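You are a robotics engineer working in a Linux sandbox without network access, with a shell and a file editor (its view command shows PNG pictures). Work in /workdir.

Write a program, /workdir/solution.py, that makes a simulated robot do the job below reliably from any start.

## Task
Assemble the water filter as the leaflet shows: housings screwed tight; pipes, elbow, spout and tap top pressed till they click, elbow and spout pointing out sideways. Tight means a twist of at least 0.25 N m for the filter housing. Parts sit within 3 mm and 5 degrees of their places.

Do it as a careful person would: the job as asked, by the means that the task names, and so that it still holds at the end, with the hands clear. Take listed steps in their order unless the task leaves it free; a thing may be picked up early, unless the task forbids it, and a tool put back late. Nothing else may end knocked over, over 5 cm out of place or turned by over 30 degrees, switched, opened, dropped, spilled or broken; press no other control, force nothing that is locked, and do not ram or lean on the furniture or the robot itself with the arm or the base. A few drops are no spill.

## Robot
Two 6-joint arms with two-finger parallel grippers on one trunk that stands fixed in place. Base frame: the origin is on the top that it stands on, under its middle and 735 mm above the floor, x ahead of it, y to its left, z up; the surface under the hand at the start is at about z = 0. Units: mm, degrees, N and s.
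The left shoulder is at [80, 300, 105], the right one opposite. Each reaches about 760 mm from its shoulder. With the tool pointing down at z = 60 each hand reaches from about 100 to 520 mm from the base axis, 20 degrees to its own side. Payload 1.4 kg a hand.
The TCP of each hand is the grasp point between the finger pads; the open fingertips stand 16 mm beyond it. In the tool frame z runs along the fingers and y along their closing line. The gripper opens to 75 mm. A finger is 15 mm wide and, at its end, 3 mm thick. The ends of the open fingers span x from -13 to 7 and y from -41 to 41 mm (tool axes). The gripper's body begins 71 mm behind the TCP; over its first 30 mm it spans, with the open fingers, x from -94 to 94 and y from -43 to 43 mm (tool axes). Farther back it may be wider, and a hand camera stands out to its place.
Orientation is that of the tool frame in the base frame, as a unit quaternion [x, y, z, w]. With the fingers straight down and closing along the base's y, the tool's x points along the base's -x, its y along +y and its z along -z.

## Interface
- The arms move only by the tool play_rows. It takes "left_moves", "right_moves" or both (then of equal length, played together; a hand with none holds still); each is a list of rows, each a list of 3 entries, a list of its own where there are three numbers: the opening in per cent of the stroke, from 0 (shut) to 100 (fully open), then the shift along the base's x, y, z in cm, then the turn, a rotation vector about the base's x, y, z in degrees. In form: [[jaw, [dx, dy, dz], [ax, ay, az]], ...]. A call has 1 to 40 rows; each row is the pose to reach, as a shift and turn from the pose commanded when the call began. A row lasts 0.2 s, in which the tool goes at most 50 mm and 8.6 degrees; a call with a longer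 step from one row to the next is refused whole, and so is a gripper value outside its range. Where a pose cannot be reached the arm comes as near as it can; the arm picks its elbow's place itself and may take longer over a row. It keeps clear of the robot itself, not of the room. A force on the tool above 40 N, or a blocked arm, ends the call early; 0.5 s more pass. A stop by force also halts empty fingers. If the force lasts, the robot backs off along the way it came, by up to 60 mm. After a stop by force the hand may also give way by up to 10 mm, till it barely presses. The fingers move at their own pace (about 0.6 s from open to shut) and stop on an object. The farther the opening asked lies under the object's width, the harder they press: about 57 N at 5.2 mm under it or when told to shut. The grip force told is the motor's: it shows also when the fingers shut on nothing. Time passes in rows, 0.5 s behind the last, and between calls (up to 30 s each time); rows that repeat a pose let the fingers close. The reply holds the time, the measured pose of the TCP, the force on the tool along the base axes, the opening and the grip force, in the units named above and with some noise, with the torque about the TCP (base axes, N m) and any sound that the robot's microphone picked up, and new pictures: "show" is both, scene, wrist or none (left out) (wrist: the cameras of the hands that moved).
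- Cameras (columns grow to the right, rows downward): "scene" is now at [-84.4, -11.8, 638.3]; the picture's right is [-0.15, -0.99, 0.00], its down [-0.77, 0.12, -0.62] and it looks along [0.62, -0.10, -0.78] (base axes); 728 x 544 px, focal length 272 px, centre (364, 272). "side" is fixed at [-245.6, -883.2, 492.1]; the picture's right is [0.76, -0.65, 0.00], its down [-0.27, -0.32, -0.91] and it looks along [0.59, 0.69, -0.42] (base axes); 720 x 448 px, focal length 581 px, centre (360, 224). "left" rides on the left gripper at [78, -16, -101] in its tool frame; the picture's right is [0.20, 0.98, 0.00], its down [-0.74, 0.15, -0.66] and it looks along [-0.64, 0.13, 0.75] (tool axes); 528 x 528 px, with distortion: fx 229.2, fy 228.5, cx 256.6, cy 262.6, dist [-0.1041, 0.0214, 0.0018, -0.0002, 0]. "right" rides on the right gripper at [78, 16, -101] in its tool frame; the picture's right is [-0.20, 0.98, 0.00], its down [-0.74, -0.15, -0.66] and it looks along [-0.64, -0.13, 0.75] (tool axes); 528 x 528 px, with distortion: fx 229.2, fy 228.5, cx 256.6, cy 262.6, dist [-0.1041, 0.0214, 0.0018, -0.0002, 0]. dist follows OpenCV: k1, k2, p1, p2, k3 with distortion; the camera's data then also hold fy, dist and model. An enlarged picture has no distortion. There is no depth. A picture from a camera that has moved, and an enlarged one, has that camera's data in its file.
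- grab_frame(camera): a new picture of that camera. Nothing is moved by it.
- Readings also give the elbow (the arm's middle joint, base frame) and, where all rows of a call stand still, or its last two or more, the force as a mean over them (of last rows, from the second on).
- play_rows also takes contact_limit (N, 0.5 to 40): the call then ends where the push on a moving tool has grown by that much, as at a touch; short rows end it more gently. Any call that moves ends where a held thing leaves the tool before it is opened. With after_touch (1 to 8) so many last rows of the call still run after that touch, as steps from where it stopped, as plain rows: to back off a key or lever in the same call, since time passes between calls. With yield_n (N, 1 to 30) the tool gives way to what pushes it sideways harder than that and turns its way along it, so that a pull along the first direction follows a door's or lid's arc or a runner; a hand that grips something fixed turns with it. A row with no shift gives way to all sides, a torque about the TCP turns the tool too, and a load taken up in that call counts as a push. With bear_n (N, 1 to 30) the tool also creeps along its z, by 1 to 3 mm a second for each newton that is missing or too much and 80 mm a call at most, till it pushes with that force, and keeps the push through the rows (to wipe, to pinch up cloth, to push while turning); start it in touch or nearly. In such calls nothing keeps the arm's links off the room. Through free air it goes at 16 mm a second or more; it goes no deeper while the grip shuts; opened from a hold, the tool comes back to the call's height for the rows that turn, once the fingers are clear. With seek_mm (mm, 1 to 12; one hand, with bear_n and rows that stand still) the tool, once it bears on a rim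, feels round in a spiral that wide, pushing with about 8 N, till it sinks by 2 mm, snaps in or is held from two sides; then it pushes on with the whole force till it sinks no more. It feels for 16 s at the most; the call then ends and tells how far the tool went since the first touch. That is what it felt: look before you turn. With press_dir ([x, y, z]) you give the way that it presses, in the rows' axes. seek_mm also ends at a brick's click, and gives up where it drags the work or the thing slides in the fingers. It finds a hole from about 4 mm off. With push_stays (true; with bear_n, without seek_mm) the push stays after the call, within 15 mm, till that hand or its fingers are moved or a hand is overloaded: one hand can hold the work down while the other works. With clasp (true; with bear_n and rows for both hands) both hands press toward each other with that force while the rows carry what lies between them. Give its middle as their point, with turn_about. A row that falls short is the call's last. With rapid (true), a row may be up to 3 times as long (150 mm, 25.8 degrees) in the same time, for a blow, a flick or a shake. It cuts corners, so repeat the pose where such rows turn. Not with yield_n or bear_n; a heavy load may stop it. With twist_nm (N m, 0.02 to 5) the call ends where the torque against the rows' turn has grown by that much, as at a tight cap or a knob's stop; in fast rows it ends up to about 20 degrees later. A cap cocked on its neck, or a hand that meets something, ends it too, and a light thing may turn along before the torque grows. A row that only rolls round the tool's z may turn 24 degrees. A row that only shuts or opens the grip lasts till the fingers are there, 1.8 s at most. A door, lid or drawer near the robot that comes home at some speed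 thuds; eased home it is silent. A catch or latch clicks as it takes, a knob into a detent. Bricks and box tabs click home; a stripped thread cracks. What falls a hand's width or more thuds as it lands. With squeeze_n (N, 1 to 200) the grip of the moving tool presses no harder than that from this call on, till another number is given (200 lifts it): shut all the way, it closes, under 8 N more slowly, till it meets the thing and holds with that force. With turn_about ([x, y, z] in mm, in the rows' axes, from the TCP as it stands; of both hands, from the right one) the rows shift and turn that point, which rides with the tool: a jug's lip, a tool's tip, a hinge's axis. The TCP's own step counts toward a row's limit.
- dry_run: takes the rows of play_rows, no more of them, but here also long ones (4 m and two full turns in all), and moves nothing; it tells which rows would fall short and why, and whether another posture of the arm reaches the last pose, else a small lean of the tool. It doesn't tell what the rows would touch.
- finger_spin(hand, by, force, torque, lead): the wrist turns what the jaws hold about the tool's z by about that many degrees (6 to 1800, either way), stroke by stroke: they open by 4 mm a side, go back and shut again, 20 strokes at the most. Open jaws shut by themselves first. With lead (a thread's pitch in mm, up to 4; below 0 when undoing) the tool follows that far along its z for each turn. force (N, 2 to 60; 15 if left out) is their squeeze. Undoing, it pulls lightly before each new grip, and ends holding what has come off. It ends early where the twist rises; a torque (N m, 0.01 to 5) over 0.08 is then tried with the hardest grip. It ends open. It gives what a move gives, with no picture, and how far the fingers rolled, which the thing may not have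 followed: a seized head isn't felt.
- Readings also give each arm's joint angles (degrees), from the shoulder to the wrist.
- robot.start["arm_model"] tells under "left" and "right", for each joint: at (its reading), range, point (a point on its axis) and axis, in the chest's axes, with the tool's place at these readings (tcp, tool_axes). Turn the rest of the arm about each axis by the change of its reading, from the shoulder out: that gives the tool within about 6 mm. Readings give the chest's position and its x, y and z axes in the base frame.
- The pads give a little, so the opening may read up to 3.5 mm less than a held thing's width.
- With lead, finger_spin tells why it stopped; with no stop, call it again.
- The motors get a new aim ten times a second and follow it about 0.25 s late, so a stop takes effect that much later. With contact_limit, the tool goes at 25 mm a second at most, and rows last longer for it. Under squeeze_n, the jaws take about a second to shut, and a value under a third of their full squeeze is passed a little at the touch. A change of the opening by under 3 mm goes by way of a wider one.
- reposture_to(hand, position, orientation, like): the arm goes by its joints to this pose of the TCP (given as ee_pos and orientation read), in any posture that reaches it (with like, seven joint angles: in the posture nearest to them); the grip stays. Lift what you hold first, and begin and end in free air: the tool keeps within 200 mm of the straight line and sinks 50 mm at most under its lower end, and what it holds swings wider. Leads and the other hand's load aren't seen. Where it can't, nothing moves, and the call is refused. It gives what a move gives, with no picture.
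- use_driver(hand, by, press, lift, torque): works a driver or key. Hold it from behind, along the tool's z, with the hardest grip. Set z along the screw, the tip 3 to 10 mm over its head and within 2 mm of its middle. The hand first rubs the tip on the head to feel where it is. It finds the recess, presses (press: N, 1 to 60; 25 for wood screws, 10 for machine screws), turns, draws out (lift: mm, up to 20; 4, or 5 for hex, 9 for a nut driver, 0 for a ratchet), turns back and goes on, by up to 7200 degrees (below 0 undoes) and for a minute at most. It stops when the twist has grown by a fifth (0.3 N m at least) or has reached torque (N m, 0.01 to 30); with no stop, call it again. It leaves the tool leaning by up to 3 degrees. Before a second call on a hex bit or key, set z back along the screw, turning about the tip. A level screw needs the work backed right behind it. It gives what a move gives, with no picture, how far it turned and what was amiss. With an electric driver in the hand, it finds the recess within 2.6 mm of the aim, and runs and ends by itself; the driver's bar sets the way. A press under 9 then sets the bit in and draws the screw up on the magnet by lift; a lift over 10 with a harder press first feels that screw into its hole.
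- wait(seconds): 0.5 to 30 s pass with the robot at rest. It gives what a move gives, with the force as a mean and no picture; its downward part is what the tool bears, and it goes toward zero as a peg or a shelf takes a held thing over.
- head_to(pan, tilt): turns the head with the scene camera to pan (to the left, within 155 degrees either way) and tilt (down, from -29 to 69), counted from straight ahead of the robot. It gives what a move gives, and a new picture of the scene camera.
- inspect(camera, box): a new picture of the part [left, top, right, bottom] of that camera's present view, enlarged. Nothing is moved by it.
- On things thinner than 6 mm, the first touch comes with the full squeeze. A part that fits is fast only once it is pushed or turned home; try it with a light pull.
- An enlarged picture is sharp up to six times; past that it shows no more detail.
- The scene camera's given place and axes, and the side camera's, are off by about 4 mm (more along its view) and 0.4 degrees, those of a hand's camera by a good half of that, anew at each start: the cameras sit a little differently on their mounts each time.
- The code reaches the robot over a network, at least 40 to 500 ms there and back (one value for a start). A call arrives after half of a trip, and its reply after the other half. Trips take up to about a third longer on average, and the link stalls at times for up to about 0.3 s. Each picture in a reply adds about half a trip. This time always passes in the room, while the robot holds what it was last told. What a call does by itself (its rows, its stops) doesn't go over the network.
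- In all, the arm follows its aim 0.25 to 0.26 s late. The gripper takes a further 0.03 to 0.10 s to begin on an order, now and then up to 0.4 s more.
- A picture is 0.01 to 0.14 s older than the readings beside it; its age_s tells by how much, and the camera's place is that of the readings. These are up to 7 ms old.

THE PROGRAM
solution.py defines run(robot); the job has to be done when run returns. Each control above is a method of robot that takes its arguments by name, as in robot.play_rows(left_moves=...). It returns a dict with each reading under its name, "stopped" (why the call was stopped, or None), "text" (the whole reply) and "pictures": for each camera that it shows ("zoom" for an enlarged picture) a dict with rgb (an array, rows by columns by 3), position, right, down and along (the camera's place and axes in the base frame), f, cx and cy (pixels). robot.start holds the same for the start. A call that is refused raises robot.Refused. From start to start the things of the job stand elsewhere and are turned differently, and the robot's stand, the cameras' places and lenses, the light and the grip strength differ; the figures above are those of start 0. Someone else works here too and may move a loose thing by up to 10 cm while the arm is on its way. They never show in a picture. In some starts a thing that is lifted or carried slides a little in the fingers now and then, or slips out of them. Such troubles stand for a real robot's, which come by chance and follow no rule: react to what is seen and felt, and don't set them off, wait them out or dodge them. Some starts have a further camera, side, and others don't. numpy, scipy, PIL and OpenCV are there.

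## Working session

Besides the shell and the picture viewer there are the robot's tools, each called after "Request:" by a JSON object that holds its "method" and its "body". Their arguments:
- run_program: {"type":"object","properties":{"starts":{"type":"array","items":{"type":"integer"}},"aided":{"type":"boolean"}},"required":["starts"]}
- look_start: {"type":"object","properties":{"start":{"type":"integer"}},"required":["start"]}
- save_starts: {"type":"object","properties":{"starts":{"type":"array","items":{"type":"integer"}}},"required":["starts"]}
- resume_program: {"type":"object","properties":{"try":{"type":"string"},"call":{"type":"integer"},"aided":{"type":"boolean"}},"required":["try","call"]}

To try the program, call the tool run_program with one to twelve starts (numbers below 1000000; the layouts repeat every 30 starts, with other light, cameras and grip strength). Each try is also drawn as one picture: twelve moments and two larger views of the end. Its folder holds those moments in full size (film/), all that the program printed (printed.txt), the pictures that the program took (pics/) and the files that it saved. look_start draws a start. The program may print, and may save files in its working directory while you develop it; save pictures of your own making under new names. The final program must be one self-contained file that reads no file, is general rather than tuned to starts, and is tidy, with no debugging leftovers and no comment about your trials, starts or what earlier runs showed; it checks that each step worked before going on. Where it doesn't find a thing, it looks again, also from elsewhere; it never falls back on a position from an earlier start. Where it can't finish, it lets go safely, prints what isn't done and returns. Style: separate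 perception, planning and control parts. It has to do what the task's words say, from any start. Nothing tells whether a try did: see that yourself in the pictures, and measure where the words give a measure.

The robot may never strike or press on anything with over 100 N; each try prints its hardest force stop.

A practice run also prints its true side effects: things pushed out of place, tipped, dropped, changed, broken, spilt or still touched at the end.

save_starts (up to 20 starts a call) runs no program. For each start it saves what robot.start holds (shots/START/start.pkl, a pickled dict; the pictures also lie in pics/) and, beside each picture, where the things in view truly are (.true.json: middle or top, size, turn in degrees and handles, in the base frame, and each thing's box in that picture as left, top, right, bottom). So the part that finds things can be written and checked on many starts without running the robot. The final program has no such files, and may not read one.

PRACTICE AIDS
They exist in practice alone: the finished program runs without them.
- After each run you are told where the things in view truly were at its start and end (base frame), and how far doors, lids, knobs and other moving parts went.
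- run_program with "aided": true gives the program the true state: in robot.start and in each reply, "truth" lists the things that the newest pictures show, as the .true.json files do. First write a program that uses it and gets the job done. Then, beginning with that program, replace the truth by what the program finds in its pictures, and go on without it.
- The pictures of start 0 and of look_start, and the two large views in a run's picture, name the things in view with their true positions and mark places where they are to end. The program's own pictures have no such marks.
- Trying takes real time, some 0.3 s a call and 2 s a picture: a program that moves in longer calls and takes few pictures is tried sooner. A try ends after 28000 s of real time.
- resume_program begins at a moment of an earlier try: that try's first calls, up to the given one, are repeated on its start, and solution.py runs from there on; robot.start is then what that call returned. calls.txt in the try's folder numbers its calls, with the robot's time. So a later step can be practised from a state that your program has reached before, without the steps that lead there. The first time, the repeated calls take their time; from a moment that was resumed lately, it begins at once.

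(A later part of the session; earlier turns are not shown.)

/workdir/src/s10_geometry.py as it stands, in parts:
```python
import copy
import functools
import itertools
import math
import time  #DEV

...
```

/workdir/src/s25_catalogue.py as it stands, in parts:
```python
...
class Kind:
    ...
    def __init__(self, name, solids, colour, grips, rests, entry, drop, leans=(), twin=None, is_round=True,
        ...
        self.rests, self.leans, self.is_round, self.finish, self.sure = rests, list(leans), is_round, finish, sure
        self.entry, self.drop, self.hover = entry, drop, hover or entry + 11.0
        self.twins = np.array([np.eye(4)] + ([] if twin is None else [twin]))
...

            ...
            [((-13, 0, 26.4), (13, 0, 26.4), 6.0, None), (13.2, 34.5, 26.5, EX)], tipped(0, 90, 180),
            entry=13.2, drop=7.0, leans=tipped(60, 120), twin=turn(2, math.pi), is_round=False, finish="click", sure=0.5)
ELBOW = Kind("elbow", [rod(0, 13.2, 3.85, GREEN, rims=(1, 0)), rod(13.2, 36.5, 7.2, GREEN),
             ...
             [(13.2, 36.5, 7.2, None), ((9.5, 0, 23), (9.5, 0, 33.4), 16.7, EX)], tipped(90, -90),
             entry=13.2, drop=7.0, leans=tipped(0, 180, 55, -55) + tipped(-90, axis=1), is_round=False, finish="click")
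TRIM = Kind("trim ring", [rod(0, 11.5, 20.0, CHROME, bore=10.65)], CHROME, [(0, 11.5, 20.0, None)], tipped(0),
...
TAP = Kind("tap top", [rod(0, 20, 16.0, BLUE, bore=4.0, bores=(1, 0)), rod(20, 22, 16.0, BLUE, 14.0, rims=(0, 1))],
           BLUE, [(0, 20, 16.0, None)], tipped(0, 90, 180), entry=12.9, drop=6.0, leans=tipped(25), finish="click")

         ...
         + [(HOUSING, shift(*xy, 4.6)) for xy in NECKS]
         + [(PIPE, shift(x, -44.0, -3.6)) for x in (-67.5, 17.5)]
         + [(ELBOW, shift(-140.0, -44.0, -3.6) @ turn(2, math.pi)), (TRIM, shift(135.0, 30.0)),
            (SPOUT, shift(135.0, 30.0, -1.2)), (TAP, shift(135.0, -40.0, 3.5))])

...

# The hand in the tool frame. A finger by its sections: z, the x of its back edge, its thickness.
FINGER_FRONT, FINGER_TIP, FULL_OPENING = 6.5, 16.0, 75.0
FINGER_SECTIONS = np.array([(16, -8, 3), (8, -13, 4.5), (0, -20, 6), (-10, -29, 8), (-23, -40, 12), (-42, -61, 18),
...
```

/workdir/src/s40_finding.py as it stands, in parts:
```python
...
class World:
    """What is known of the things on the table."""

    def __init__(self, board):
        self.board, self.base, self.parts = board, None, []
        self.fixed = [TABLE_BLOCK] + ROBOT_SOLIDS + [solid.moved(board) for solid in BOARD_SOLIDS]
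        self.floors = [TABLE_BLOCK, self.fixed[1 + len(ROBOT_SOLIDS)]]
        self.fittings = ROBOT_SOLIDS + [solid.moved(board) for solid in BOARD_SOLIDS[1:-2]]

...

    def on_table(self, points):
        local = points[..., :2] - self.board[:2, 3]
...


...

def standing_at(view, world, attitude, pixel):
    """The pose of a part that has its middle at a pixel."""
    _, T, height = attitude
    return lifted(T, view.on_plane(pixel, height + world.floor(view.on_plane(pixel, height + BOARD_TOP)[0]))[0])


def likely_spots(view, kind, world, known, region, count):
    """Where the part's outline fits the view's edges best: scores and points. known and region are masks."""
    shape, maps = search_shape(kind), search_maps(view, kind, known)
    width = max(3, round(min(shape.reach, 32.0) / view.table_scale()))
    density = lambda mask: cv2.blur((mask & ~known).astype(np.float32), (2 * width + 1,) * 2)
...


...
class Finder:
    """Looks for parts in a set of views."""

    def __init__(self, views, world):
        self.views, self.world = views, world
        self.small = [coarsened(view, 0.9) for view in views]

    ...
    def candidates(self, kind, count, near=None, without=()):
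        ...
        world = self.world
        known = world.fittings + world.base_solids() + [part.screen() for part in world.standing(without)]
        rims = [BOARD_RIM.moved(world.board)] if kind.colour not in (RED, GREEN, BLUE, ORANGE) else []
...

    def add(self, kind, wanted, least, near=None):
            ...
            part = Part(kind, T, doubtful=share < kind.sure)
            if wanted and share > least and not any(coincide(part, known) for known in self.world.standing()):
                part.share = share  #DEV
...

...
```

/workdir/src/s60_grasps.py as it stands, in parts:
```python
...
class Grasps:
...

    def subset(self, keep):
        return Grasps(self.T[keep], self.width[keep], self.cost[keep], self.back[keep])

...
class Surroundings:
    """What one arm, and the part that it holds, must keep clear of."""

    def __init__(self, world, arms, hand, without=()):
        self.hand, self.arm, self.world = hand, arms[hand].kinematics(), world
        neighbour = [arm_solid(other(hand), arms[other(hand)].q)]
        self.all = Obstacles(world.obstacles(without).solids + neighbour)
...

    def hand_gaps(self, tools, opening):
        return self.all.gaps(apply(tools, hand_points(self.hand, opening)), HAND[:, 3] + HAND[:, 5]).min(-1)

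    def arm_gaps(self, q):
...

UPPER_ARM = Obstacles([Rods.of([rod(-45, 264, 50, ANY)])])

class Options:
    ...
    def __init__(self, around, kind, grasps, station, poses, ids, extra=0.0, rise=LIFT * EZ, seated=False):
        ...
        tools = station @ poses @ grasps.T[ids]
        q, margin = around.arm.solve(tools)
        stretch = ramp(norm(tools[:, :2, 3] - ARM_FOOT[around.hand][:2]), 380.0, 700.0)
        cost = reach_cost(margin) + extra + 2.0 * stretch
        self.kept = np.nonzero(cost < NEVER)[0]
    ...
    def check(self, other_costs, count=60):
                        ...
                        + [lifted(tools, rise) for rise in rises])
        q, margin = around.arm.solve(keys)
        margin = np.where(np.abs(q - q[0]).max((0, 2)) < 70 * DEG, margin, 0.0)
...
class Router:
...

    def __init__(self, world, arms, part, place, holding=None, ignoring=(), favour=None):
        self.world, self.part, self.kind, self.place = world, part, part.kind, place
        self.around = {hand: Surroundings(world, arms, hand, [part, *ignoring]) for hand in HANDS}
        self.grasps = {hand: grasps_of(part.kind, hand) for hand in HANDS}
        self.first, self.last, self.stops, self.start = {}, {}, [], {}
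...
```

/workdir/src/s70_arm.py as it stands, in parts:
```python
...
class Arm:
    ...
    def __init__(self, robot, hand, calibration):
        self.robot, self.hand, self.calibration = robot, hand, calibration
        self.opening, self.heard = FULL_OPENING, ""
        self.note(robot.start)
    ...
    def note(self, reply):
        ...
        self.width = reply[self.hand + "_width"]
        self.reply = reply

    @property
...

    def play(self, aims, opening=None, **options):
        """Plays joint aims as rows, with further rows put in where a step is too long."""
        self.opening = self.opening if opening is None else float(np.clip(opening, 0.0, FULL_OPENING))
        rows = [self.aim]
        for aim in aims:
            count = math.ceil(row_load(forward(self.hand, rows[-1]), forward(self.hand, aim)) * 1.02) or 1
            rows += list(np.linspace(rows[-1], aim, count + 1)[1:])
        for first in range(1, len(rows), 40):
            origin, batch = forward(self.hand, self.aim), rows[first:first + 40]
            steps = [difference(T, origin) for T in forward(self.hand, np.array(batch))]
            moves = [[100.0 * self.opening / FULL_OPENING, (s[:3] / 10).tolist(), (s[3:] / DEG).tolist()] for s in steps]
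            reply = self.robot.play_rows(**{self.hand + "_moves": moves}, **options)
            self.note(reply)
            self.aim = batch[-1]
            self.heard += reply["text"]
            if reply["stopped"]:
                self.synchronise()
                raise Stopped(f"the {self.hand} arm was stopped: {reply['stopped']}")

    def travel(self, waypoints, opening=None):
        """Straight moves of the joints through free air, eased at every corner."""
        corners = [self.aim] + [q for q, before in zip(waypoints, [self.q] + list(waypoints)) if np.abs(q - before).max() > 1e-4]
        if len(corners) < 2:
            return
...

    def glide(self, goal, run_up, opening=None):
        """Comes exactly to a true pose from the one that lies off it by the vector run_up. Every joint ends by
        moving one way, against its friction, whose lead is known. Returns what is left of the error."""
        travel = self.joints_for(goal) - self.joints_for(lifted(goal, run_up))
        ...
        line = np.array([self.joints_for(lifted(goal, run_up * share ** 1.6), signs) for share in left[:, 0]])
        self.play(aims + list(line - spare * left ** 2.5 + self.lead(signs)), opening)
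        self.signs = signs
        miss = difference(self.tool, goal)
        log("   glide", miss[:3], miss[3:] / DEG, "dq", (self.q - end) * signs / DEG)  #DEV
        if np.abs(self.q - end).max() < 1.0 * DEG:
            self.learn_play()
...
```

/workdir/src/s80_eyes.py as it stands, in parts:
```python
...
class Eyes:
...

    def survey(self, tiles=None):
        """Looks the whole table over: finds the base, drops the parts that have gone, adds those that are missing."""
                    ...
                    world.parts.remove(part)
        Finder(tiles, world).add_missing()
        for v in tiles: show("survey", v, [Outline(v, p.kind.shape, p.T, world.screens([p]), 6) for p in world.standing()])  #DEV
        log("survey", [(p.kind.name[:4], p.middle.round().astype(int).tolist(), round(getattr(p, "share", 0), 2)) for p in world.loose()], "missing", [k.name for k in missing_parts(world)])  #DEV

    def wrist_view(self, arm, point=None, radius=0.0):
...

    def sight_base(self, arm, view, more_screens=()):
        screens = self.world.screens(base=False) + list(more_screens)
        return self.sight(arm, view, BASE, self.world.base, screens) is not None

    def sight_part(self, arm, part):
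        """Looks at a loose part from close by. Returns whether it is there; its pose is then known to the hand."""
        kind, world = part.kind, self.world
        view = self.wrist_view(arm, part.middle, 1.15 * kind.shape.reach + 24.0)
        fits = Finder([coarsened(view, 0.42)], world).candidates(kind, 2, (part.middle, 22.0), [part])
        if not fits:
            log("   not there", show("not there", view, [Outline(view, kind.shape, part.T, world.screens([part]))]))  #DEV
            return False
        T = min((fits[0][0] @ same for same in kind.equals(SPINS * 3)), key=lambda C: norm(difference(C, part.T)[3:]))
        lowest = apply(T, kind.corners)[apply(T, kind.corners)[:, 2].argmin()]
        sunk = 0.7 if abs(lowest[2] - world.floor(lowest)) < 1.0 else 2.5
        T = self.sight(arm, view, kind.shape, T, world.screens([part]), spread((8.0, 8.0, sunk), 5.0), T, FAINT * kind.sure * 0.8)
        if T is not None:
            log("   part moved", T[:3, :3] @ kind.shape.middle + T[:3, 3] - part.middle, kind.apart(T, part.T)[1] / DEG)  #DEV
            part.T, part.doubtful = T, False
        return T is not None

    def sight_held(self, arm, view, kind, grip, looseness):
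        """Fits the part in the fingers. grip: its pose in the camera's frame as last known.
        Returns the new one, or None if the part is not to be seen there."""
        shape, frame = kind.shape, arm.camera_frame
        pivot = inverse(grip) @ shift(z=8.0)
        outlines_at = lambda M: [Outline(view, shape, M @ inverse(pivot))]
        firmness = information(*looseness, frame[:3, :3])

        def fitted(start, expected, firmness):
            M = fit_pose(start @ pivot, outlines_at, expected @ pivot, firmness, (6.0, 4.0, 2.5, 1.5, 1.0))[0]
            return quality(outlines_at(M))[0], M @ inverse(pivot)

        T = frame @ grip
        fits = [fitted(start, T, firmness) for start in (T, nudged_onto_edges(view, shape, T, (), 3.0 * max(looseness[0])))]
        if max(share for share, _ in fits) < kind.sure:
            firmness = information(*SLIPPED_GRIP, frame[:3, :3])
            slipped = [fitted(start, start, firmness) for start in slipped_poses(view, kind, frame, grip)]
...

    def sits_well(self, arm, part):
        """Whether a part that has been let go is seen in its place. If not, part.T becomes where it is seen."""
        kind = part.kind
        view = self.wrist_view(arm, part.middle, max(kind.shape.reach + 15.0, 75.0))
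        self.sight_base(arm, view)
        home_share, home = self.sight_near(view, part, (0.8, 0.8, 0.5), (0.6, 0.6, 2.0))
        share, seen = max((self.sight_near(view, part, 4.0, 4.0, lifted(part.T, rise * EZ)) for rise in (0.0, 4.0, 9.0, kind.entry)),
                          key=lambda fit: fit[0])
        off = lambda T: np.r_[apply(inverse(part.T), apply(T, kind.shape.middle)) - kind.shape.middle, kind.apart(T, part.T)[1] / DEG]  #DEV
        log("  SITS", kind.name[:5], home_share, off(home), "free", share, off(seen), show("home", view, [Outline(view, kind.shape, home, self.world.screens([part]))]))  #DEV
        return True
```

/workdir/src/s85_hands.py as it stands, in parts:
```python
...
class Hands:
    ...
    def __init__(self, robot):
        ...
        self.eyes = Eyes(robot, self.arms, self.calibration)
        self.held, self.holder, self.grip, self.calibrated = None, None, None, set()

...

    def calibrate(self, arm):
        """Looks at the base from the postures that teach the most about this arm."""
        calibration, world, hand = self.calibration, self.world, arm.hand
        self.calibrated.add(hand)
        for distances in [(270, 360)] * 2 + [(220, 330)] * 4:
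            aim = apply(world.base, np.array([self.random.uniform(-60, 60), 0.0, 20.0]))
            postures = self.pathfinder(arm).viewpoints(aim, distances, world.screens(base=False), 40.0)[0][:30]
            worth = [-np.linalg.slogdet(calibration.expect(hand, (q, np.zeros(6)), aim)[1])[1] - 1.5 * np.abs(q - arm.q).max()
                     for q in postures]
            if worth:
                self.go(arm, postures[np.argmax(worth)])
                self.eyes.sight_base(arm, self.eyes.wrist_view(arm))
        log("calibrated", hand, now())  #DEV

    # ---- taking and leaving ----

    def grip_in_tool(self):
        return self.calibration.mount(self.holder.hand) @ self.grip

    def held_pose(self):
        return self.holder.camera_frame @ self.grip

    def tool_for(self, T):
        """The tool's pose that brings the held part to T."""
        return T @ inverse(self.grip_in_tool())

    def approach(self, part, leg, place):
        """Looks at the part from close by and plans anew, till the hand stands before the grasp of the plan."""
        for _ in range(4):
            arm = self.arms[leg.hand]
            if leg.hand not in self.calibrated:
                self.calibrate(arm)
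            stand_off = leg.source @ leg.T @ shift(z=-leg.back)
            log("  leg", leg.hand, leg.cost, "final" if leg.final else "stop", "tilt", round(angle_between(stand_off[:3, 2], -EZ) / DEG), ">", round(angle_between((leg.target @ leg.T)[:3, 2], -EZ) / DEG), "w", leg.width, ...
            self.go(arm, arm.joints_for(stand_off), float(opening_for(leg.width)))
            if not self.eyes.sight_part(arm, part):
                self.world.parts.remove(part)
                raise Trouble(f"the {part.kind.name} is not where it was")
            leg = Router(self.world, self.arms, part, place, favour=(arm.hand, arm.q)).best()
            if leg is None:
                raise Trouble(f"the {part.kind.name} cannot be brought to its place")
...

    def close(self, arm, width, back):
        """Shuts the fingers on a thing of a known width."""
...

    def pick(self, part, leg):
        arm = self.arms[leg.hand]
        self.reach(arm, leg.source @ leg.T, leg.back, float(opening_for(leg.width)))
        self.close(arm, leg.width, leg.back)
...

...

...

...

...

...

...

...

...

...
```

```bash
cd /workdir
cat > exp/ed.py <<'EOF'
def sub(f,a,b,n=1):
    f='/workdir/src/'+f if not f.startswith('/') else f
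    s=open(f).read(); assert s.count(a)>=1,(f,a); open(f,'w').write(s.replace(a,b) if n==0 else s.replace(a,b,n))
def cut(f,a,b,new):
    f='/workdir/src/'+f if not f.startswith('/') else f
    s=open(f).read(); i=s.index(a); j=s.index(b,i) if b else len(s); open(f,'w').write(s[:i]+new+s[j:])
EOF
cd exp && python3 - <<'EOF'
from ed import *
# shapes, catalogue
sub('s20_shapes.py','''    def subset(self, keep):
        return Rods(self.a[keep]''','''    def grown(self, margin):
        return Rods(self.a - margin * self.axis, self.b + margin * self.axis, self.radius + margin, self.bore)

    def subset(self, keep):
        return Rods(self.a[keep]''')
sub('s25_catalogue.py','entry=13.2, drop=7.0, leans=tipped(60, 120)','entry=10.2, drop=5.0, leans=tipped(60, 120)')
sub('s25_catalogue.py','entry=13.2, drop=7.0, leans=tipped(0, 180, 55, -55)','entry=10.2, drop=5.0, leans=tipped(0, 180, 55, -55)')
sub('s25_catalogue.py','shift(x, -44.0, -3.6)','shift(x, -44.0, -0.6)')
sub('s25_catalogue.py','shift(-140.0, -44.0, -3.6)','shift(-140.0, -44.0, -0.6)')
sub('s25_catalogue.py','shift(135.0, -40.0, 3.5)','shift(135.0, -40.0, 2.5)')
sub('s25_catalogue.py','entry=12.9, drop=6.0','entry=13.9, drop=6.0')
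sub('s25_catalogue.py','hover or entry + 11.0','hover or entry + 13.0')
sub('s25_catalogue.py','''
# The hand in the tool frame.''','''SELF_MARGIN = 11.0
KEEP_OUT = [solid.grown(SELF_MARGIN) if isinstance(solid, Rods) else solid for solid in ROBOT_SOLIDS]

# The hand in the tool frame.''')
sub('s40_finding.py','[TABLE_BLOCK] + ROBOT_SOLIDS + [solid','[TABLE_BLOCK] + KEEP_OUT + [solid')
sub('s60_grasps.py','neighbour = [arm_solid(other(hand), arms[other(hand)].q)]','neighbour = [arm_solid(other(hand), arms[other(hand)].q).grown(SELF_MARGIN)]')
sub('s60_grasps.py','rod(-45, 264, 50, ANY)','rod(-75, 264, 50 + SELF_MARGIN, ANY)')
# world memory
sub('s40_finding.py','''        self.board, self.base, self.parts = board, None, []
''','''        self.board, self.base, self.parts = board, None, []
        self.refuted, self.shunned = [], []
''')
sub('s40_finding.py','''    """What is known of the things on the table."""
''','''    """What is known of the things on the table.
    refuted: (kind, point) of sightings that a close look did not bear out. shunned: tool poses that gave trouble."""
''')
sub('s40_finding.py','''    def on_table(self, points):''','''    def over_base(self, points):
        return (np.abs(apply(inverse(self.base), points)[..., :2]) < BASE_BLOCK.bounds()[1][:2]).all(-1)

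    def on_table(self, points):''')
cut('s40_finding.py','def standing_at(','def likely_spots','''def standing_at(view, world, attitude, pixel):
    """The pose of a part that has its middle at a pixel and stands on the base, the board or the table."""
    _, T, height = attitude
    high = view.on_plane(pixel, height + world.base[2, 3])[0]
    if world.over_base(high):
        return lifted(T, high)
    return lifted(T, view.on_plane(pixel, height + world.floor(view.on_plane(pixel, height + BOARD_TOP)[0]))[0])


''')
sub('s40_finding.py','''    """Looks for parts in a set of views."""

    def __init__(self, views, world):
        self.views, self.world = views, world
''','''    """Looks for parts in a set of views, and on top of the base only if told to."""

    def __init__(self, views, world, on_base=False):
        self.views, self.world, self.on_base = views, world, on_base
''')
sub('s40_finding.py','known = world.fittings + world.base_solids() + [part','known = world.fittings + world.base_solids()[self.on_base:] + [part')
sub('s40_finding.py','''            if wanted and share > least and not any(''','''            refuted = sum(k is kind and norm(point - part.middle) < 15.0 for k, point in self.world.refuted) > (not part.doubtful)
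            if wanted and share > least and not refuted and not any(''')
# planning
sub('s60_grasps.py','''    """What one arm, and the part that it holds, must keep clear of."""

    def __init__(self, world, arms, hand, without=()):
        self.hand, self.arm, self.world = hand, arms[hand].kinematics(), world
''','''    """What one arm, and the part that it holds, must keep clear of. slack (mm, degrees) eases the margins."""

    def __init__(self, world, arms, hand, without=(), slack=0.0):
        self.hand, self.arm, self.world, self.slack = hand, arms[hand].kinematics(), world, slack
''')
sub('s60_grasps.py','''    def hand_gaps(self, tools, opening):
        return self.all.gaps(apply(tools, hand_points(self.hand, opening)), HAND[:, 3] + HAND[:, 5]).min(-1)
''','''    def solve(self, tools):
        q, margin = self.arm.solve(tools)
        return q, margin + self.slack * DEG

    def shunned_cost(self, tools):
        cost = np.zeros(len(tools))
        for T in self.world.shunned:
            alike = np.einsum("nij,ij->n", tools[:, :3, :3], T[:3, :3]) > 1.0 + 2.0 * math.cos(25 * DEG)
            cost += 5.0 * (alike & (norm(tools[:, :3, 3] - T[:3, 3]) < 25.0))
        return cost

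    def hand_gaps(self, tools, opening):
        return self.all.gaps(apply(tools, hand_points(self.hand, opening)), HAND[:, 3] + HAND[:, 5]).min(-1) + self.slack
''')
sub('s60_grasps.py','''        q, margin = around.arm.solve(tools)
        stretch =''','''        q, margin = around.solve(tools)
        stretch =''')
sub('s60_grasps.py','cost = reach_cost(margin) + extra + 2.0 * stretch','cost = reach_cost(margin) + extra + 2.0 * stretch + around.shunned_cost(tools)')
sub('s60_grasps.py','q, margin = around.arm.solve(keys)','q, margin = around.solve(keys)')
sub('s60_grasps.py','''        self.around = {hand: Surroundings(world, arms, hand, [part, *ignoring]) for hand in HANDS}
''','''        self.around = {hand: Surroundings(world, arms, hand, [part, *ignoring], slack) for hand in HANDS}
''')
sub('s60_grasps.py','holding=None, ignoring=(), favour=None):','holding=None, ignoring=(), favour=None, slack=0.0):')
# arm
cut('s70_arm.py','    def play(self','    def travel(','''    def play(self, aims, opening=None, **options):
        """Plays joint aims as rows, with further rows put in where a step is too long."""
        self.opening = self.opening if opening is None else float(np.clip(opening, 0.0, FULL_OPENING))
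        rows = [self.aim]
        for aim in np.clip(aims, JOINT_LOW - 1.3 * DEG, JOINT_HIGH + 1.3 * DEG):
            count = math.ceil(row_load(forward(self.hand, rows[-1]), forward(self.hand, aim)) * 1.02) or 1
            rows += list(np.linspace(rows[-1], aim, count + 1)[1:])
        rows = rows[1:]
        while rows:
            steps = [difference(T, forward(self.hand, self.aim)) for T in forward(self.hand, np.array(rows[:40]))]
            steps = list(itertools.takewhile(lambda step: norm(step[3:]) < 160 * DEG, steps))
            moves = [[100.0 * self.opening / FULL_OPENING, (s[:3] / 10).tolist(), (s[3:] / DEG).tolist()] for s in steps]
            reply = self.robot.play_rows(**{self.hand + "_moves": moves}, **options)
            self.note(reply)
            self.aim, rows = rows[len(steps) - 1], rows[len(steps):]
            if reply["stopped"]:
                self.synchronise()
                raise Stopped(f"the {self.hand} arm was stopped: {reply['stopped']}")
            if "out of reach" in reply["text"]:
                self.synchronise()
                raise Trouble(f"the {self.hand} arm fell short of a pose")

''')
sub('s70_arm.py','self.opening, self.heard = FULL_OPENING, ""','self.opening, self.heard = FULL_OPENING, []')
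sub('s70_arm.py','''        self.reply = reply
''','''        self.heard += re.findall(r"[a-z]+", str(reply.get("heard", "")))
        self.reply = reply  #DEV
''')
sub('s10_geometry.py','import time  #DEV','import re\nimport time  #DEV')
sub('s70_arm.py','def glide(self, goal, run_up, opening=None):','def glide(self, goal, run_up, free=True):')
sub('s70_arm.py','+ self.lead(signs)), opening)\n        self.signs = signs','+ self.lead(signs)))\n        self.signs = signs')
sub('s70_arm.py','if np.abs(self.q - end).max() < 1.0 * DEG:','if free and np.abs(self.q - end).max() < 1.0 * DEG:')
sub('s70_arm.py','''whose lead is known. Returns what is left of the error."""''','''whose lead is known. free: nothing is in the way, so that the
        error tells about the joints. Returns what is left of the error."""''')
sub('s70_arm.py','''log("   glide", miss[:3], miss[3:] / DEG, "dq", (self.q - end) * signs / DEG)''','''log("   glide", miss[:3], "dq", (self.q - end) * signs / DEG)''')
# eyes
cut('s80_eyes.py','    def sight_base(self','    def sight_held(','''    def sight_base(self, arm, view, more_screens=()):
        """Returns whether the base is seen, be it some way off where it was."""
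        screens = self.world.screens(base=False) + list(more_screens)
        if self.sight(arm, view, BASE, self.world.base, screens) is not None:
            return True
        calibration = copy.deepcopy(self.calibration.covariance)
        self.calibration.loosen_base((10.0, 10.0, 1.0), (0.5, 0.5, 3.0))
        if self.sight(arm, view, BASE, self.world.base, screens, least=0.5) is not None:
            return True
        self.calibration.covariance = calibration
        return False

    def sight_part(self, arm, part):
        """Looks at a loose part from close by. Returns whether it is there; its pose is then known to the hand."""
        kind, world = part.kind, self.world
        view = self.wrist_view(arm, part.middle, 1.15 * kind.shape.reach + 24.0)
        small, screens = coarsened(view, 0.42), world.screens([part])
        near = (apply(part.T, search_shape(kind).middle), 22.0)
        fits = Finder([small], world, world.over_base(part.middle)).candidates(kind, 2, near, [part])
        start = nudged_onto_edges(small, kind.shape, part.T, screens, 12.0)
        T, share, evidence = fit_resting(small, kind, start, world.obstacles([part]), screens, 8.0, ((5.0, 3.0), (2.0, 1.0)))
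        log("   look", "prior", share, evidence, [f[1:] for f in fits])  #DEV
        fits = [(T, share, evidence + 0.15 * abs(evidence) + 2.0)] * bool(share > FAINT * kind.sure) + fits
        if not fits:
            log("   not there", show("not there", view, [Outline(view, kind.shape, part.T, screens)]))  #DEV
            return False
        T = max(fits, key=lambda fit: fit[2])[0]
        T = min((T @ same for same in kind.equals(SPINS * 3)), key=lambda C: norm(difference(C, part.T)[3:]))
        lowest = apply(T, kind.corners)[apply(T, kind.corners)[:, 2].argmin()]
        sunk = 0.7 if abs(lowest[2] - world.floor(lowest)) < 1.0 else 2.5
        T = self.sight(arm, view, kind.shape, T, screens, spread((8.0, 8.0, sunk), 5.0), T, FAINT * kind.sure * 0.8)
        if T is not None:
            log("   part moved", apply(T, kind.shape.middle) - part.middle, kind.apart(T, part.T)[1] / DEG)  #DEV
            part.T, part.doubtful = T, False
        return T is not None

''')
sub('s80_eyes.py','calibration = copy.deepcopy(self.calibration.covariance)','covariance = self.calibration.covariance.copy()')
sub('s80_eyes.py','self.calibration.covariance = calibration','self.calibration.covariance = covariance')
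sub('s80_eyes.py','''        Finder(tiles, world).add_missing()
''','''        Finder(tiles, world).add_missing()
        if on_base:
            Finder(tiles, world, on_base).add_missing((world.base[:3, 3], 200.0))
''')
sub('s80_eyes.py','def survey(self, tiles=None):','def survey(self, tiles=None, on_base=False):')
sub('s80_eyes.py','''[(p.kind.name[:4], p.middle.round().astype(int).tolist(), round(getattr(p, "share", 0), 2)) for p in world.loose()]''','''[f"{p.kind.name[:4]}{p.middle.round().astype(int).tolist()}{getattr(p, 'share', 0):.2f}".replace(" ", "") for p in world.loose()]''')
sub('s80_eyes.py','''        for v in tiles: show("survey", v, [Outline(v, p.kind.shape, p.T, world.screens([p]), 6) for p in world.standing()])  #DEV
''','''        log("   tiles", [show("survey", v, [Outline(v, p.kind.shape, p.T, world.screens([p]), 6) for p in world.standing()]) for v in tiles][0])  #DEV
''')
cut('s80_eyes.py','    def sits_well(',None,'''    def sits_well(self, arm, part):
        """Whether a part that has been let go is seen in its place, and the pose in which it is seen best, if any."""
        kind = part.kind
        view = self.wrist_view(arm, part.middle, max(kind.shape.reach + 15.0, 75.0))
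        self.sight_base(arm, view)
        home_share, home = self.sight_near(view, part, (0.8, 0.8, 0.6), (0.6, 0.6, 1.5))
        share, seen = max((self.sight_near(view, part, 4.0, 4.0, lifted(part.T, rise * EZ)) for rise in (0.0, 4.0, 9.0, kind.entry)),
                          key=lambda fit: fit[0])
        zs, zT = self.sight_near(view, part, (0.3, 0.3, 4.0), (0.3, 0.3, 3.0), seen)  #DEV
        off = lambda T: np.r_[self.world.base[:3, :3].T @ (apply(T, kind.shape.middle) - part.middle), kind.apart(T, part.T)[1] / DEG]  #DEV
        log("  SITS", kind.name[:5], home_share, off(home), "free", share, off(seen), "z", zs, off(zT)[2:], show("home", view, [Outline(view, kind.shape, home, self.world.screens([part]))]))  #DEV
        distance, angle = kind.apart(home, part.T)
        well = home_share > max(0.6 * kind.sure, share - 0.08) and distance < 2.8 and angle < 4.0 * DEG
        return well, seen if share > FAINT * kind.sure else None
''')
EOF
cd .. && python3 - <<'EOF'
import sys; sys.path.insert(0,'exp')
from ed import *
f='s85_hands.py'
cut(f,'    def calibrate(self','    # ---- taking','''    def calibrate(self, arm):
        """Once for each arm: looks at the base from the postures that teach the most about the arm."""
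        calibration, world, hand = self.calibration, self.world, arm.hand
        while self.sightings[hand] < 6:
            aim = apply(world.base, np.array([self.random.uniform(-60, 60), 0.0, 20.0]))
            distances = (270, 360) if self.sightings[hand] < 2 else (220, 330)
            postures = self.pathfinder(arm).viewpoints(aim, distances, world.screens(base=False), 40.0)[0][:30]
            worth = [-np.linalg.slogdet(calibration.expect(hand, (q, np.zeros(6)), aim)[1])[1] - 1.5 * np.abs(q - arm.q).max()
                     for q in postures]
            self.sightings[hand] += 1
            if worth:
                self.go(arm, postures[np.argmax(worth)])
                if not self.eyes.sight_base(arm, self.eyes.wrist_view(arm)):
                    self.sightings[hand] -= 0.75
                    raise Trouble("the base is not where it was")

    def nearest_arm(self, point):
        return min(self.arms.values(), key=lambda arm: norm(ARM_FOOT[arm.hand] - point) - 150.0 * (self.sightings[arm.hand] > 5))

    def view_from_elsewhere(self, arm, point, screens, distances=(150, 220)):
        """Brings the hand's camera to where it sees a point from a new side."""
        self.calibrate(arm)
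        postures, eyes = self.pathfinder(arm).viewpoints(point, distances, screens, 30.0)
        if not len(postures):
            raise Trouble("there is no place to look from")
        novelty = angle_between(eyes - point, apply(arm.tool, CAMERA_AT[arm.hand]) - point)
        self.go(arm, postures[np.argmax(np.minimum(novelty, 50 * DEG) - 0.3 * np.abs(postures - arm.q).max(1))])

    def search(self, survey, wanted):
        """Looks with the hands' cameras where the head sees badly, till the wanted parts are found."""
        while wanted() and survey.worth_while():
            aim = survey.next_aim()
            arm = self.nearest_arm(aim)
            self.calibrate(arm)
            postures, eyes = self.pathfinder(arm).viewpoints(aim, (200, 300), [], 50.0)
            if len(postures):
                self.go(arm, postures[survey.best_eye(aim, eyes[:25])])
                view = self.eyes.wrist_view(arm, aim, 170.0)
                survey.seen(view)
                Finder([view], self.world, survey.on_base).add_missing()
                log("  search", aim, "missing", [k.name for k in missing_parts(self.world)], show("search", view, [Outline(view, p.kind.shape, p.T, self.world.screens([p]), 6) for p in self.world.loose()]), now())  #DEV

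''')
sub(f,"self.held, self.holder, self.grip, self.calibrated = None, None, None, set()","""self.sightings = dict.fromkeys(HANDS, 0)
        self.held = self.holder = self.grip = self.width = self.back = self.place = None""")
cut(f,'    def approach(self','    def close(','''    def holding(self):
        return self.holder.hand, inverse(self.grip_in_tool()), self.width, self.back

    def approach(self, part, leg, place):
        """Looks at the part from close by and plans anew, till the hand stands before the grasp of the plan."""
        for _ in range(4):
            arm = self.arms[leg.hand]
            self.calibrate(arm)
            stand_off = leg.source @ leg.T @ shift(z=-leg.back)
            log("  leg", leg.hand, leg.cost, "final" if leg.final else "stop", "tilt", round(angle_between(stand_off[:3, 2], -EZ) / DEG), ">", round(angle_between((leg.target @ leg.T)[:3, 2], -EZ) / DEG), "w", leg.width, "at", part.middle, now())  #DEV
            with self.shunning(leg.source @ leg.T):
                self.go(arm, arm.joints_for(stand_off), float(opening_for(leg.width)))
            if not self.eyes.sight_part(arm, part):
                self.view_from_elsewhere(arm, part.middle, self.world.screens([part]))
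                if not self.eyes.sight_part(arm, part):
                    self.world.parts.remove(part)
                    self.world.refuted.append((part.kind, part.middle))
                    raise Trouble(f"the {part.kind.name} is not where it was")
            leg = Router(self.world, self.arms, part, place, favour=(arm.hand, arm.q)).best()
            if leg is None:
                raise Trouble(f"the {part.kind.name} cannot be brought to its place")
            if leg.hand == arm.hand and row_load(arm.tool, leg.source @ leg.T @ shift(z=-leg.back)) < 2.2:
                break
        return leg

    @contextlib.contextmanager
    def shunning(self, tool):
        """If what is done within goes wrong, later plans keep away from this pose of the tool."""
        try:
            yield
        except Trouble:
            self.world.shunned.append(tool)
            raise

    def reach(self, arm, grasp, back, opening):
        """Puts the open fingers round a thing."""
        stand_off = grasp @ shift(z=-back)
        if row_load(arm.tool, stand_off) > 0.3 or abs(opening - arm.opening) > 2.0:
            self.go(arm, arm.joints_for(stand_off), opening)
        miss = arm.glide(grasp, -back * grasp[:3, 2])
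        if 1.8 < norm(miss[:3]) < 5.5:
            miss = arm.glide(grasp, -9.0 * grasp[:3, 2])
        if norm(miss[:3]) > 4.0:
            arm.slide(stand_off)
            raise Trouble("the fingers met something on their way")

''')
cut(f,'    def pick(self','    def look_at_held','''    def pick(self, part, leg):
        arm = self.arms[leg.hand]
        with self.shunning(leg.source @ leg.T):
            self.reach(arm, leg.source @ leg.T, leg.back, float(opening_for(leg.width)))
            self.close(arm, leg.width, leg.back)
            grip = inverse(arm.tool) @ leg.source
            grip[1, 3] = inverse(leg.T)[1, 3]
            self.held, self.holder, self.width, self.back, part.held = part, arm, leg.width, leg.back, True
            self.grip, arm.heard = inverse(self.calibration.mount(arm.hand)) @ grip, []
            arm.slide(lifted(arm.tool, leg.lift), 90.0)
            self.look_at_held(FRESH_GRIP)

    def check_held(self):
        """Gives the held part up for lost if the fingers have shut on nothing."""
        if self.held is not None and self.holder.width < 0.4 * self.width:
            log("  LOST", self.held.kind.name, self.holder.width)  #DEV
            self.world.parts.remove(self.held)
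            self.held = self.holder = None
        return self.held is not None

''')
sub(f,'''        arm, kind = self.holder, self.held.kind
        centre =''','''        arm, kind = self.holder, self.held.kind
        if not self.check_held():
            raise Trouble(f"the {kind.name} has slipped out of the fingers")
        centre =''')
sub(f,'''        arm.grip(float(opening_for(self.width)))
        self.held, self.holder, part.held = None, None, False
''','''        self.held, self.holder, part.held = None, None, False
        arm.grip(float(opening_for(self.width)))
''')
sub(f,'''        arm.glide(self.tool_for(lifted(leg.target, -0.5 * EZ)), 0.7 * leg.rise)
        self.let_go()
''','''        T = pose(leg.target[:3, :3], leg.target[:3, 3])
        tool = self.tool_for(T)
        gap = Surroundings(self.world, self.arms, arm.hand).hand_gaps(tool, opening_for(self.width))
        arm.glide(lifted(tool, -np.clip(gap, -8.0, 0.5) * EZ), 0.7 * leg.rise, free=False)
        self.let_go()
''')
sub(f,'''        T = pose(leg.target[:3, :3], leg.target[:3, 3])
        tool = self.tool_for(T)
''','''        tool = self.tool_for(leg.target)
''')
sub(f,'''        if not self.eyes.sight_base(self.holder, view, screens):
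            log("   base not seen")  #DEV
''','''        if not self.eyes.sight_base(self.holder, view, screens):
            raise Trouble("the base is not where it was")
''')
cut(f,'        log("  at", self.offset())','    # ---- screwing','''        log("  at", self.offset())  #DEV
        around = Surroundings(world, self.arms, self.holder.hand, slack=3.0)
        tools = np.array([self.over_place(height) for height in (0.0 if kind.finish == "click" else kind.drop, kind.entry + 13.0)])
        if around.solve(tools)[1].min() < 2.0 * DEG or around.hand_gaps(tools, self.width).min() < -0.5:
            raise Trouble(f"the {kind.name} has moved in the fingers")

    def seat(self, leg):
        """Lowers the held part into its place on the base; at the end of its route, a part that clicks is pressed home."""
        arm, kind = self.holder, self.held.kind
        upright = kind.twins[-1] if leg.target[2, 2] < 0 else np.eye(4)
        self.place, self.grip = inverse(self.world.base) @ leg.target @ upright, self.grip @ upright
        self.go(arm, arm.joints_for(self.over_place(kind.hover)))
        self.look_at_place(FRESH_GRIP)
        if kind is HOUSING:
            arm.glide(self.over_place(kind.hover - 3.0), 5.0 * EZ)
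            arm.slide(self.over_place(kind.entry + 14.0))
        for aside in TRIES:
            arm.glide(self.over_place(kind.entry + 5.0, aside), 8.0 * EZ)
            self.look_at_place(KNOWN_GRIP)
            arm.glide(self.over_place(kind.entry - 3.5, aside), 9.0 * EZ, free=False)
            self.calibration.loosen_base((0.7, 0.7, 0.2), (0.1, 0.1, 0.2))
            log("  entered", self.offset(), "of", kind.entry)  #DEV
            if self.offset()[2] > kind.entry - 2.5 and norm(self.offset()[:2]) < 3.0:
                self.push(4.0, 1.0)
            if self.offset()[2] < kind.entry - 2.5 and (self.press() if leg.final and kind.finish == "click" else self.sink()):
                return
            self.withdraw(kind.entry + 11.0)
        raise Trouble(f"the {kind.name} does not go in")

    def withdraw(self, height):
        """Takes the held part straight up to a height over its place."""
        self.holder.relax()
        self.holder.slide(lifted(self.holder.tool, (height - self.offset()[2]) * self.world.base[:3, 2]))

    def lower(self, height):
        if self.offset()[2] > height + 1.5:
            self.holder.slide(lifted(self.holder.tool, (height - self.offset()[2]) * self.world.base[:3, 2]), 25.0)
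            log("  down", self.offset())  #DEV

    def push(self, force, depth):
        """Pushes the held part straight down with a force, following it by a depth. Returns how far it sank."""
        down = -self.world.base[:3, 2]
        step = self.holder.bear(np.r_[force * down, 0, 0, 0], self.held_pose()[:3, 3], np.r_[depth * down, 0, 0, 0])
        log("  push", force, self.offset(), "read", np.array(self.holder.reply[self.holder.hand + "_wrist_force"]), self.holder.width)  #DEV
        return step[:3] @ down

    def sink(self):
        """Takes a part that has entered its place as far down as it goes easily. Returns whether that is far enough."""
        kind = self.held.kind
        if kind is not HOUSING:
            self.lower(kind.drop - 0.5 if kind.finish else 0.25 * kind.drop * (kind is GUIDE))
        for _ in range(8):
            if self.offset()[2] < (kind.drop + 1.0 if kind is not HOUSING else 1.0) or self.push(5.0, 1.5) < 0.5:
                break
        return self.offset()[2] < kind.drop + 1.0

    def press(self):
        """Presses a part that has entered its place. Returns whether it clicked."""
        self.lower(1.0)
        for force in (5.0, 9.0, 14.0, 20.0, 26.0):
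            if not self.clicked():
                self.push(force, np.clip(self.offset()[2], 0.5, 2.0))
        return self.clicked()

    def clicked(self):
        return [sound for sound in self.holder.heard if sound in ("snap", "click", "pop")][-1:] in (["snap"], ["click"])

''')
sub(f,'''        if stroke.hand not in self.calibrated:
            self.calibrate(arm)
''','''        self.calibrate(arm)
''')
sub('s10_geometry.py','import copy\n','import contextlib\nimport copy\n')
s=open('src/s65_paths.py').read()
s+='''

class Survey:
    """Which spots of the table still need a look from a hand. Those hidden from the head count most;
    a thorough survey takes in all the others too."""

    def __init__(self, world, head, thorough):
        x, y = np.meshgrid(np.arange(60.0, 680.0, 22.0), world.board[1, 3] + np.arange(-605.0, 606.0, 22.0))
        cells = np.stack([x.ravel(), y.ravel(), np.zeros(x.size)], 1)
        cells[:, 2] = np.where(world.over_base(cells), world.base[2, 3], world.floor(cells)) + 12.0
        self.cells = cells[world.on_table(cells) & (world.obstacles().gaps(cells) > 6.0)]
        self.world, self.on_base, self.least = world, thorough, 1.5 if thorough else 5.0
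        hidden = head.hidden(self.cells, world.screens() + world.fittings)
        self.need = np.where(hidden, 1.0, 0.12 * thorough)
        self.near = norm(self.cells[:, None] - self.cells) < 110.0

    def worth_while(self):
        return (self.near @ self.need).max() > self.least

    def next_aim(self):
        around = self.near[(self.near @ self.need).argmax()]
        aim = np.average(self.cells[around], 0, self.need[around])
        self.need[around] *= 0.6
        return aim

    def best_eye(self, aim, eyes):
        around, screens = norm(self.cells - aim) < 140.0, self.world.screens() + self.world.fittings
        hidden = [np.any([screen.hide(self.cells[around], eye) for screen in screens], 0) for eye in eyes]
        return np.argmin(np.array(hidden) @ self.need[around])

    def seen(self, view):
        clear = view.inside(view.project(self.cells), 30) & ~view.hidden(self.cells, self.world.screens() + self.world.fittings)
        self.need[clear] *= 0.1
'''
open('src/s65_paths.py','w').write(s)
EOF
cat > src/s90_job.py <<'EOF'
from s85_hands import *  #DEV

# ======================================================================================
# CONTROL, THE JOB: the leaflet's steps one after the other, and what to do when one goes wrong.
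# ======================================================================================

TROUBLES_PER_STEP = 9
CARRIES_PER_STEP = 24


class Job:
    def __init__(self, robot):
        self.hands = Hands(robot)
        self.arms, self.eyes = self.hands.arms, self.hands.eyes
        self.troubles = (Trouble, robot.Refused)
        self.failed_seatings = 0

    @property
    def world(self):
        return self.eyes.world

    def begin(self):
        self.hands.rise()
        self.eyes.survey(self.eyes.first_survey())
        self.attempt(self.hands.search, Survey(self.world, self.eyes.head, False), lambda: missing_parts(self.world))

    def attempt(self, action, *arguments):
        """Returns what the action returns, or None after trouble."""
        try:
            return action(*arguments)
        except self.troubles as trouble:
            log(" TROUBLE", trouble, now())  #DEV
            self.trouble = trouble
            return None

    def look_round(self):
        for arm in self.arms.values():
            self.hands.park(arm)
        self.eyes.survey(on_base=True)

    # ---- choosing what to carry ----

    def find(self, kind):
        """Searches till there is a loose part of a kind."""
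        world = self.world
        if not world.loose(kind):
            self.look_round()
        for _ in range(2):
            self.hands.search(Survey(world, self.eyes.head, True), lambda: not world.loose(kind))
            if world.loose(kind):
                return
            world.refuted = [entry for entry in world.refuted if entry[0] is not kind]
            world.parts = [part for part in world.parts if not part.doubtful]
            self.look_round()
        if not world.loose(kind):
            raise Trouble(f"no {kind.name} is to be found")

    def choose(self, kind, target):
        """The part to carry next, where to (None: out of the way), and the first leg."""
        world = self.world
        column = np.concatenate([apply(lifted(target, rise * EZ), kind.hull) for rise in (0.0, kind.hover / 2, kind.hover)])
        intruders = [part for part in world.loose() if part.solid().distance(column).min() < 1.0]
        if not intruders:
            self.find(kind)
        choices = [(part, target if part.kind is kind else None) for part in intruders[:1] or world.loose(kind)]
        routes = [(part, goal, Router(world, self.arms, part, goal).best()) for part, goal in choices]
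        routes = [route for route in routes if route[2] is not None]
        if routes:
            return min(routes, key=lambda route: route[2].cost + 3.0 * route[0].doubtful)
        for part, goal in choices:
            for blocker in blockers(world, self.arms, part, goal):
                leg = Router(world, self.arms, blocker, None).best()
                log("  blocker", blocker.kind.name, blocker.middle, leg is not None)  #DEV
                if leg is not None:
                    return blocker, None, leg
        for part, _ in choices:
            self.hands.view_from_elsewhere(self.hands.nearest_arm(part.middle), part.middle, world.screens([part]))
            if not self.eyes.sight_part(self.hands.nearest_arm(part.middle), part):
                world.parts.remove(part)
                world.refuted.append((part.kind, part.middle))
        raise Trouble(f"there is no way to bring the {kind.name} to its place")

    def onward(self, goal):
        """The next leg for the part in the hand, as it truly lies in the fingers."""
        hands = self.hands
        for slack in (1.5, 3.0):
            leg = Router(self.world, self.arms, hands.held, goal, hands.holding(), slack=slack).best()
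            if leg is not None:
                log("  onward", leg.cost, "final" if leg.final else "stop")  #DEV
                return leg
        if goal is not None:
            return self.onward(None)
        raise Trouble(f"there is nowhere to put the {hands.held.kind.name}")

    # ---- one step of the leaflet ----

    def carry(self, kind, place):
        """Carries a part one leg nearer to the place. Returns whether it has been fitted there."""
        hands, world = self.hands, self.world
        if hands.held is None:
            part, goal, leg = self.choose(kind, world.base @ place)
            hands.pick(part, hands.approach(part, leg, goal))
            self.failed_seatings = 0
        else:
            hands.look_at_held(SLIPPED_GRIP)
            goal = place if hands.held.kind is kind and self.failed_seatings < 2 else None
        part, arm = hands.held, hands.holder
        leg = self.onward(None if goal is None else world.base @ place)
        self.failed_seatings += 1
        with hands.shunning(leg.target @ leg.T):
            if not leg.seated:
                hands.put_down(leg)
                return False
            hands.seat(leg)
        if leg.final:
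            part.place = pose(hands.place[:3, :3], place[:3, 3])
        hands.let_go()
        world.set_base(world.base)
        return leg.final and self.confirm(arm, part)

    def confirm(self, arm, part):
        """Looks whether a part sits in its place, from a second side if need be. If not, it counts as loose again."""
        self.hands.calibration.loosen_base((1.5, 1.5, 0.3), (0.2, 0.2, 0.5))
        if part.kind is HOUSING:
            self.hands.screw(part)
            return True
        well, seen = self.eyes.sits_well(arm, part)
        if not well:
            self.hands.view_from_elsewhere(arm, part.middle, self.world.screens([part]))
            well, seen = self.eyes.sits_well(arm, part)
        if well or part.kind.finish == "click":
            return True
        part.place = None
        if seen is None:
            self.world.parts.remove(part)
        else:
            part.T = seen
        raise Trouble(f"the {part.kind.name} does not sit in its place")

    def fitted(self, kind, place):
        return any(part.kind is kind and part.place is not None and norm(part.place[:3, 3] - place[:3, 3]) < 5.0
                   for part in self.world.parts)

    def recover(self):
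        """After trouble: gets the hands clear, and takes stock."""
        hands = self.hands
        for arm in self.arms.values():
            arm.synchronise()
        if hands.check_held() and hands.place is not None and norm(hands.offset()[:2]) < 15.0 and hands.offset()[2] < hands.held.kind.hover:
            if hands.clicked():
                hands.held.place = hands.place
                hands.let_go()
            else:
                hands.withdraw(hands.held.kind.hover)
        self.look_round()
        return True

    def fit(self, kind, place):
        troubles = 0
        for _ in range(CARRIES_PER_STEP):
            if self.attempt(self.carry, kind, place) is None:
                troubles += 1
                self.attempt(self.recover)
            if self.fitted(kind, place) or troubles == TROUBLES_PER_STEP:
                break
        return self.fitted(kind, place)

    def leave(self):
        """Puts down what is held, and takes both hands out of the way."""
        hands = self.hands
        if hands.check_held():
            self.attempt(lambda: hands.put_down(self.onward(None)))
        for arm in self.arms.values():
            self.attempt(hands.park, arm)


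def run(robot):
    job = Job(robot)
    job.begin()
    left = list(STEPS)
    while left and job.fit(*left[0]):
        left.pop(0)
    job.leave()
    if left:
        print(f"Stopped because {job.trouble}. Not fitted: " + ", ".join(kind.name for kind, _ in left))
    else:
        print("The water filter is assembled.")
EOF
cat >> src/s60_grasps.py <<'EOF'


def blockers(world, arms, part, place):
    """The loose parts, nearest first, without which a part would have a route."""
    spots = [part.middle] + ([] if place is None else [place[:3, 3]])
    distance = lambda other: min(other.solid().distance(np.array(spots)))
    near = sorted((other for other in world.loose() if other is not part and distance(other) < 220.0), key=distance)
    if not near or Router(world, arms, part, place, ignoring=near).best() is None:
        return
    for other in near[::-1]:
        fewer = [kept for kept in near if kept is not other]
        if fewer and Router(world, arms, part, place, ignoring=fewer).best() is not None:
            near = fewer
    yield from near
EOF
cat > exp/t2.py <<'EOF'
def run(robot):
    job = Job(Tap(robot)); job.begin()
    steps(job, ORDER)
def steps(job, order):
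    for k in order:
        kind,place=STEPS[k]
        log("STEP", k, kind.name, now()); checkpoint(job, globals())
        if not job.fit(kind, place): log("FAILED", k); job.leave()
    job.leave()
    log("END", now())
ORDER=(0,3,6,9,14)
EOF
sed -i 's/self.troubles = (Trouble, robot.Refused)/self.robot = robot/; s/except self.troubles as trouble/except (Trouble, self.robot.Refused) as trouble/' src/s90_job.py
python3 build.py dev exp/t2.py; python3 -m pyflakes solution.py 2>/dev/null | head
```

```text
2914 lines
```

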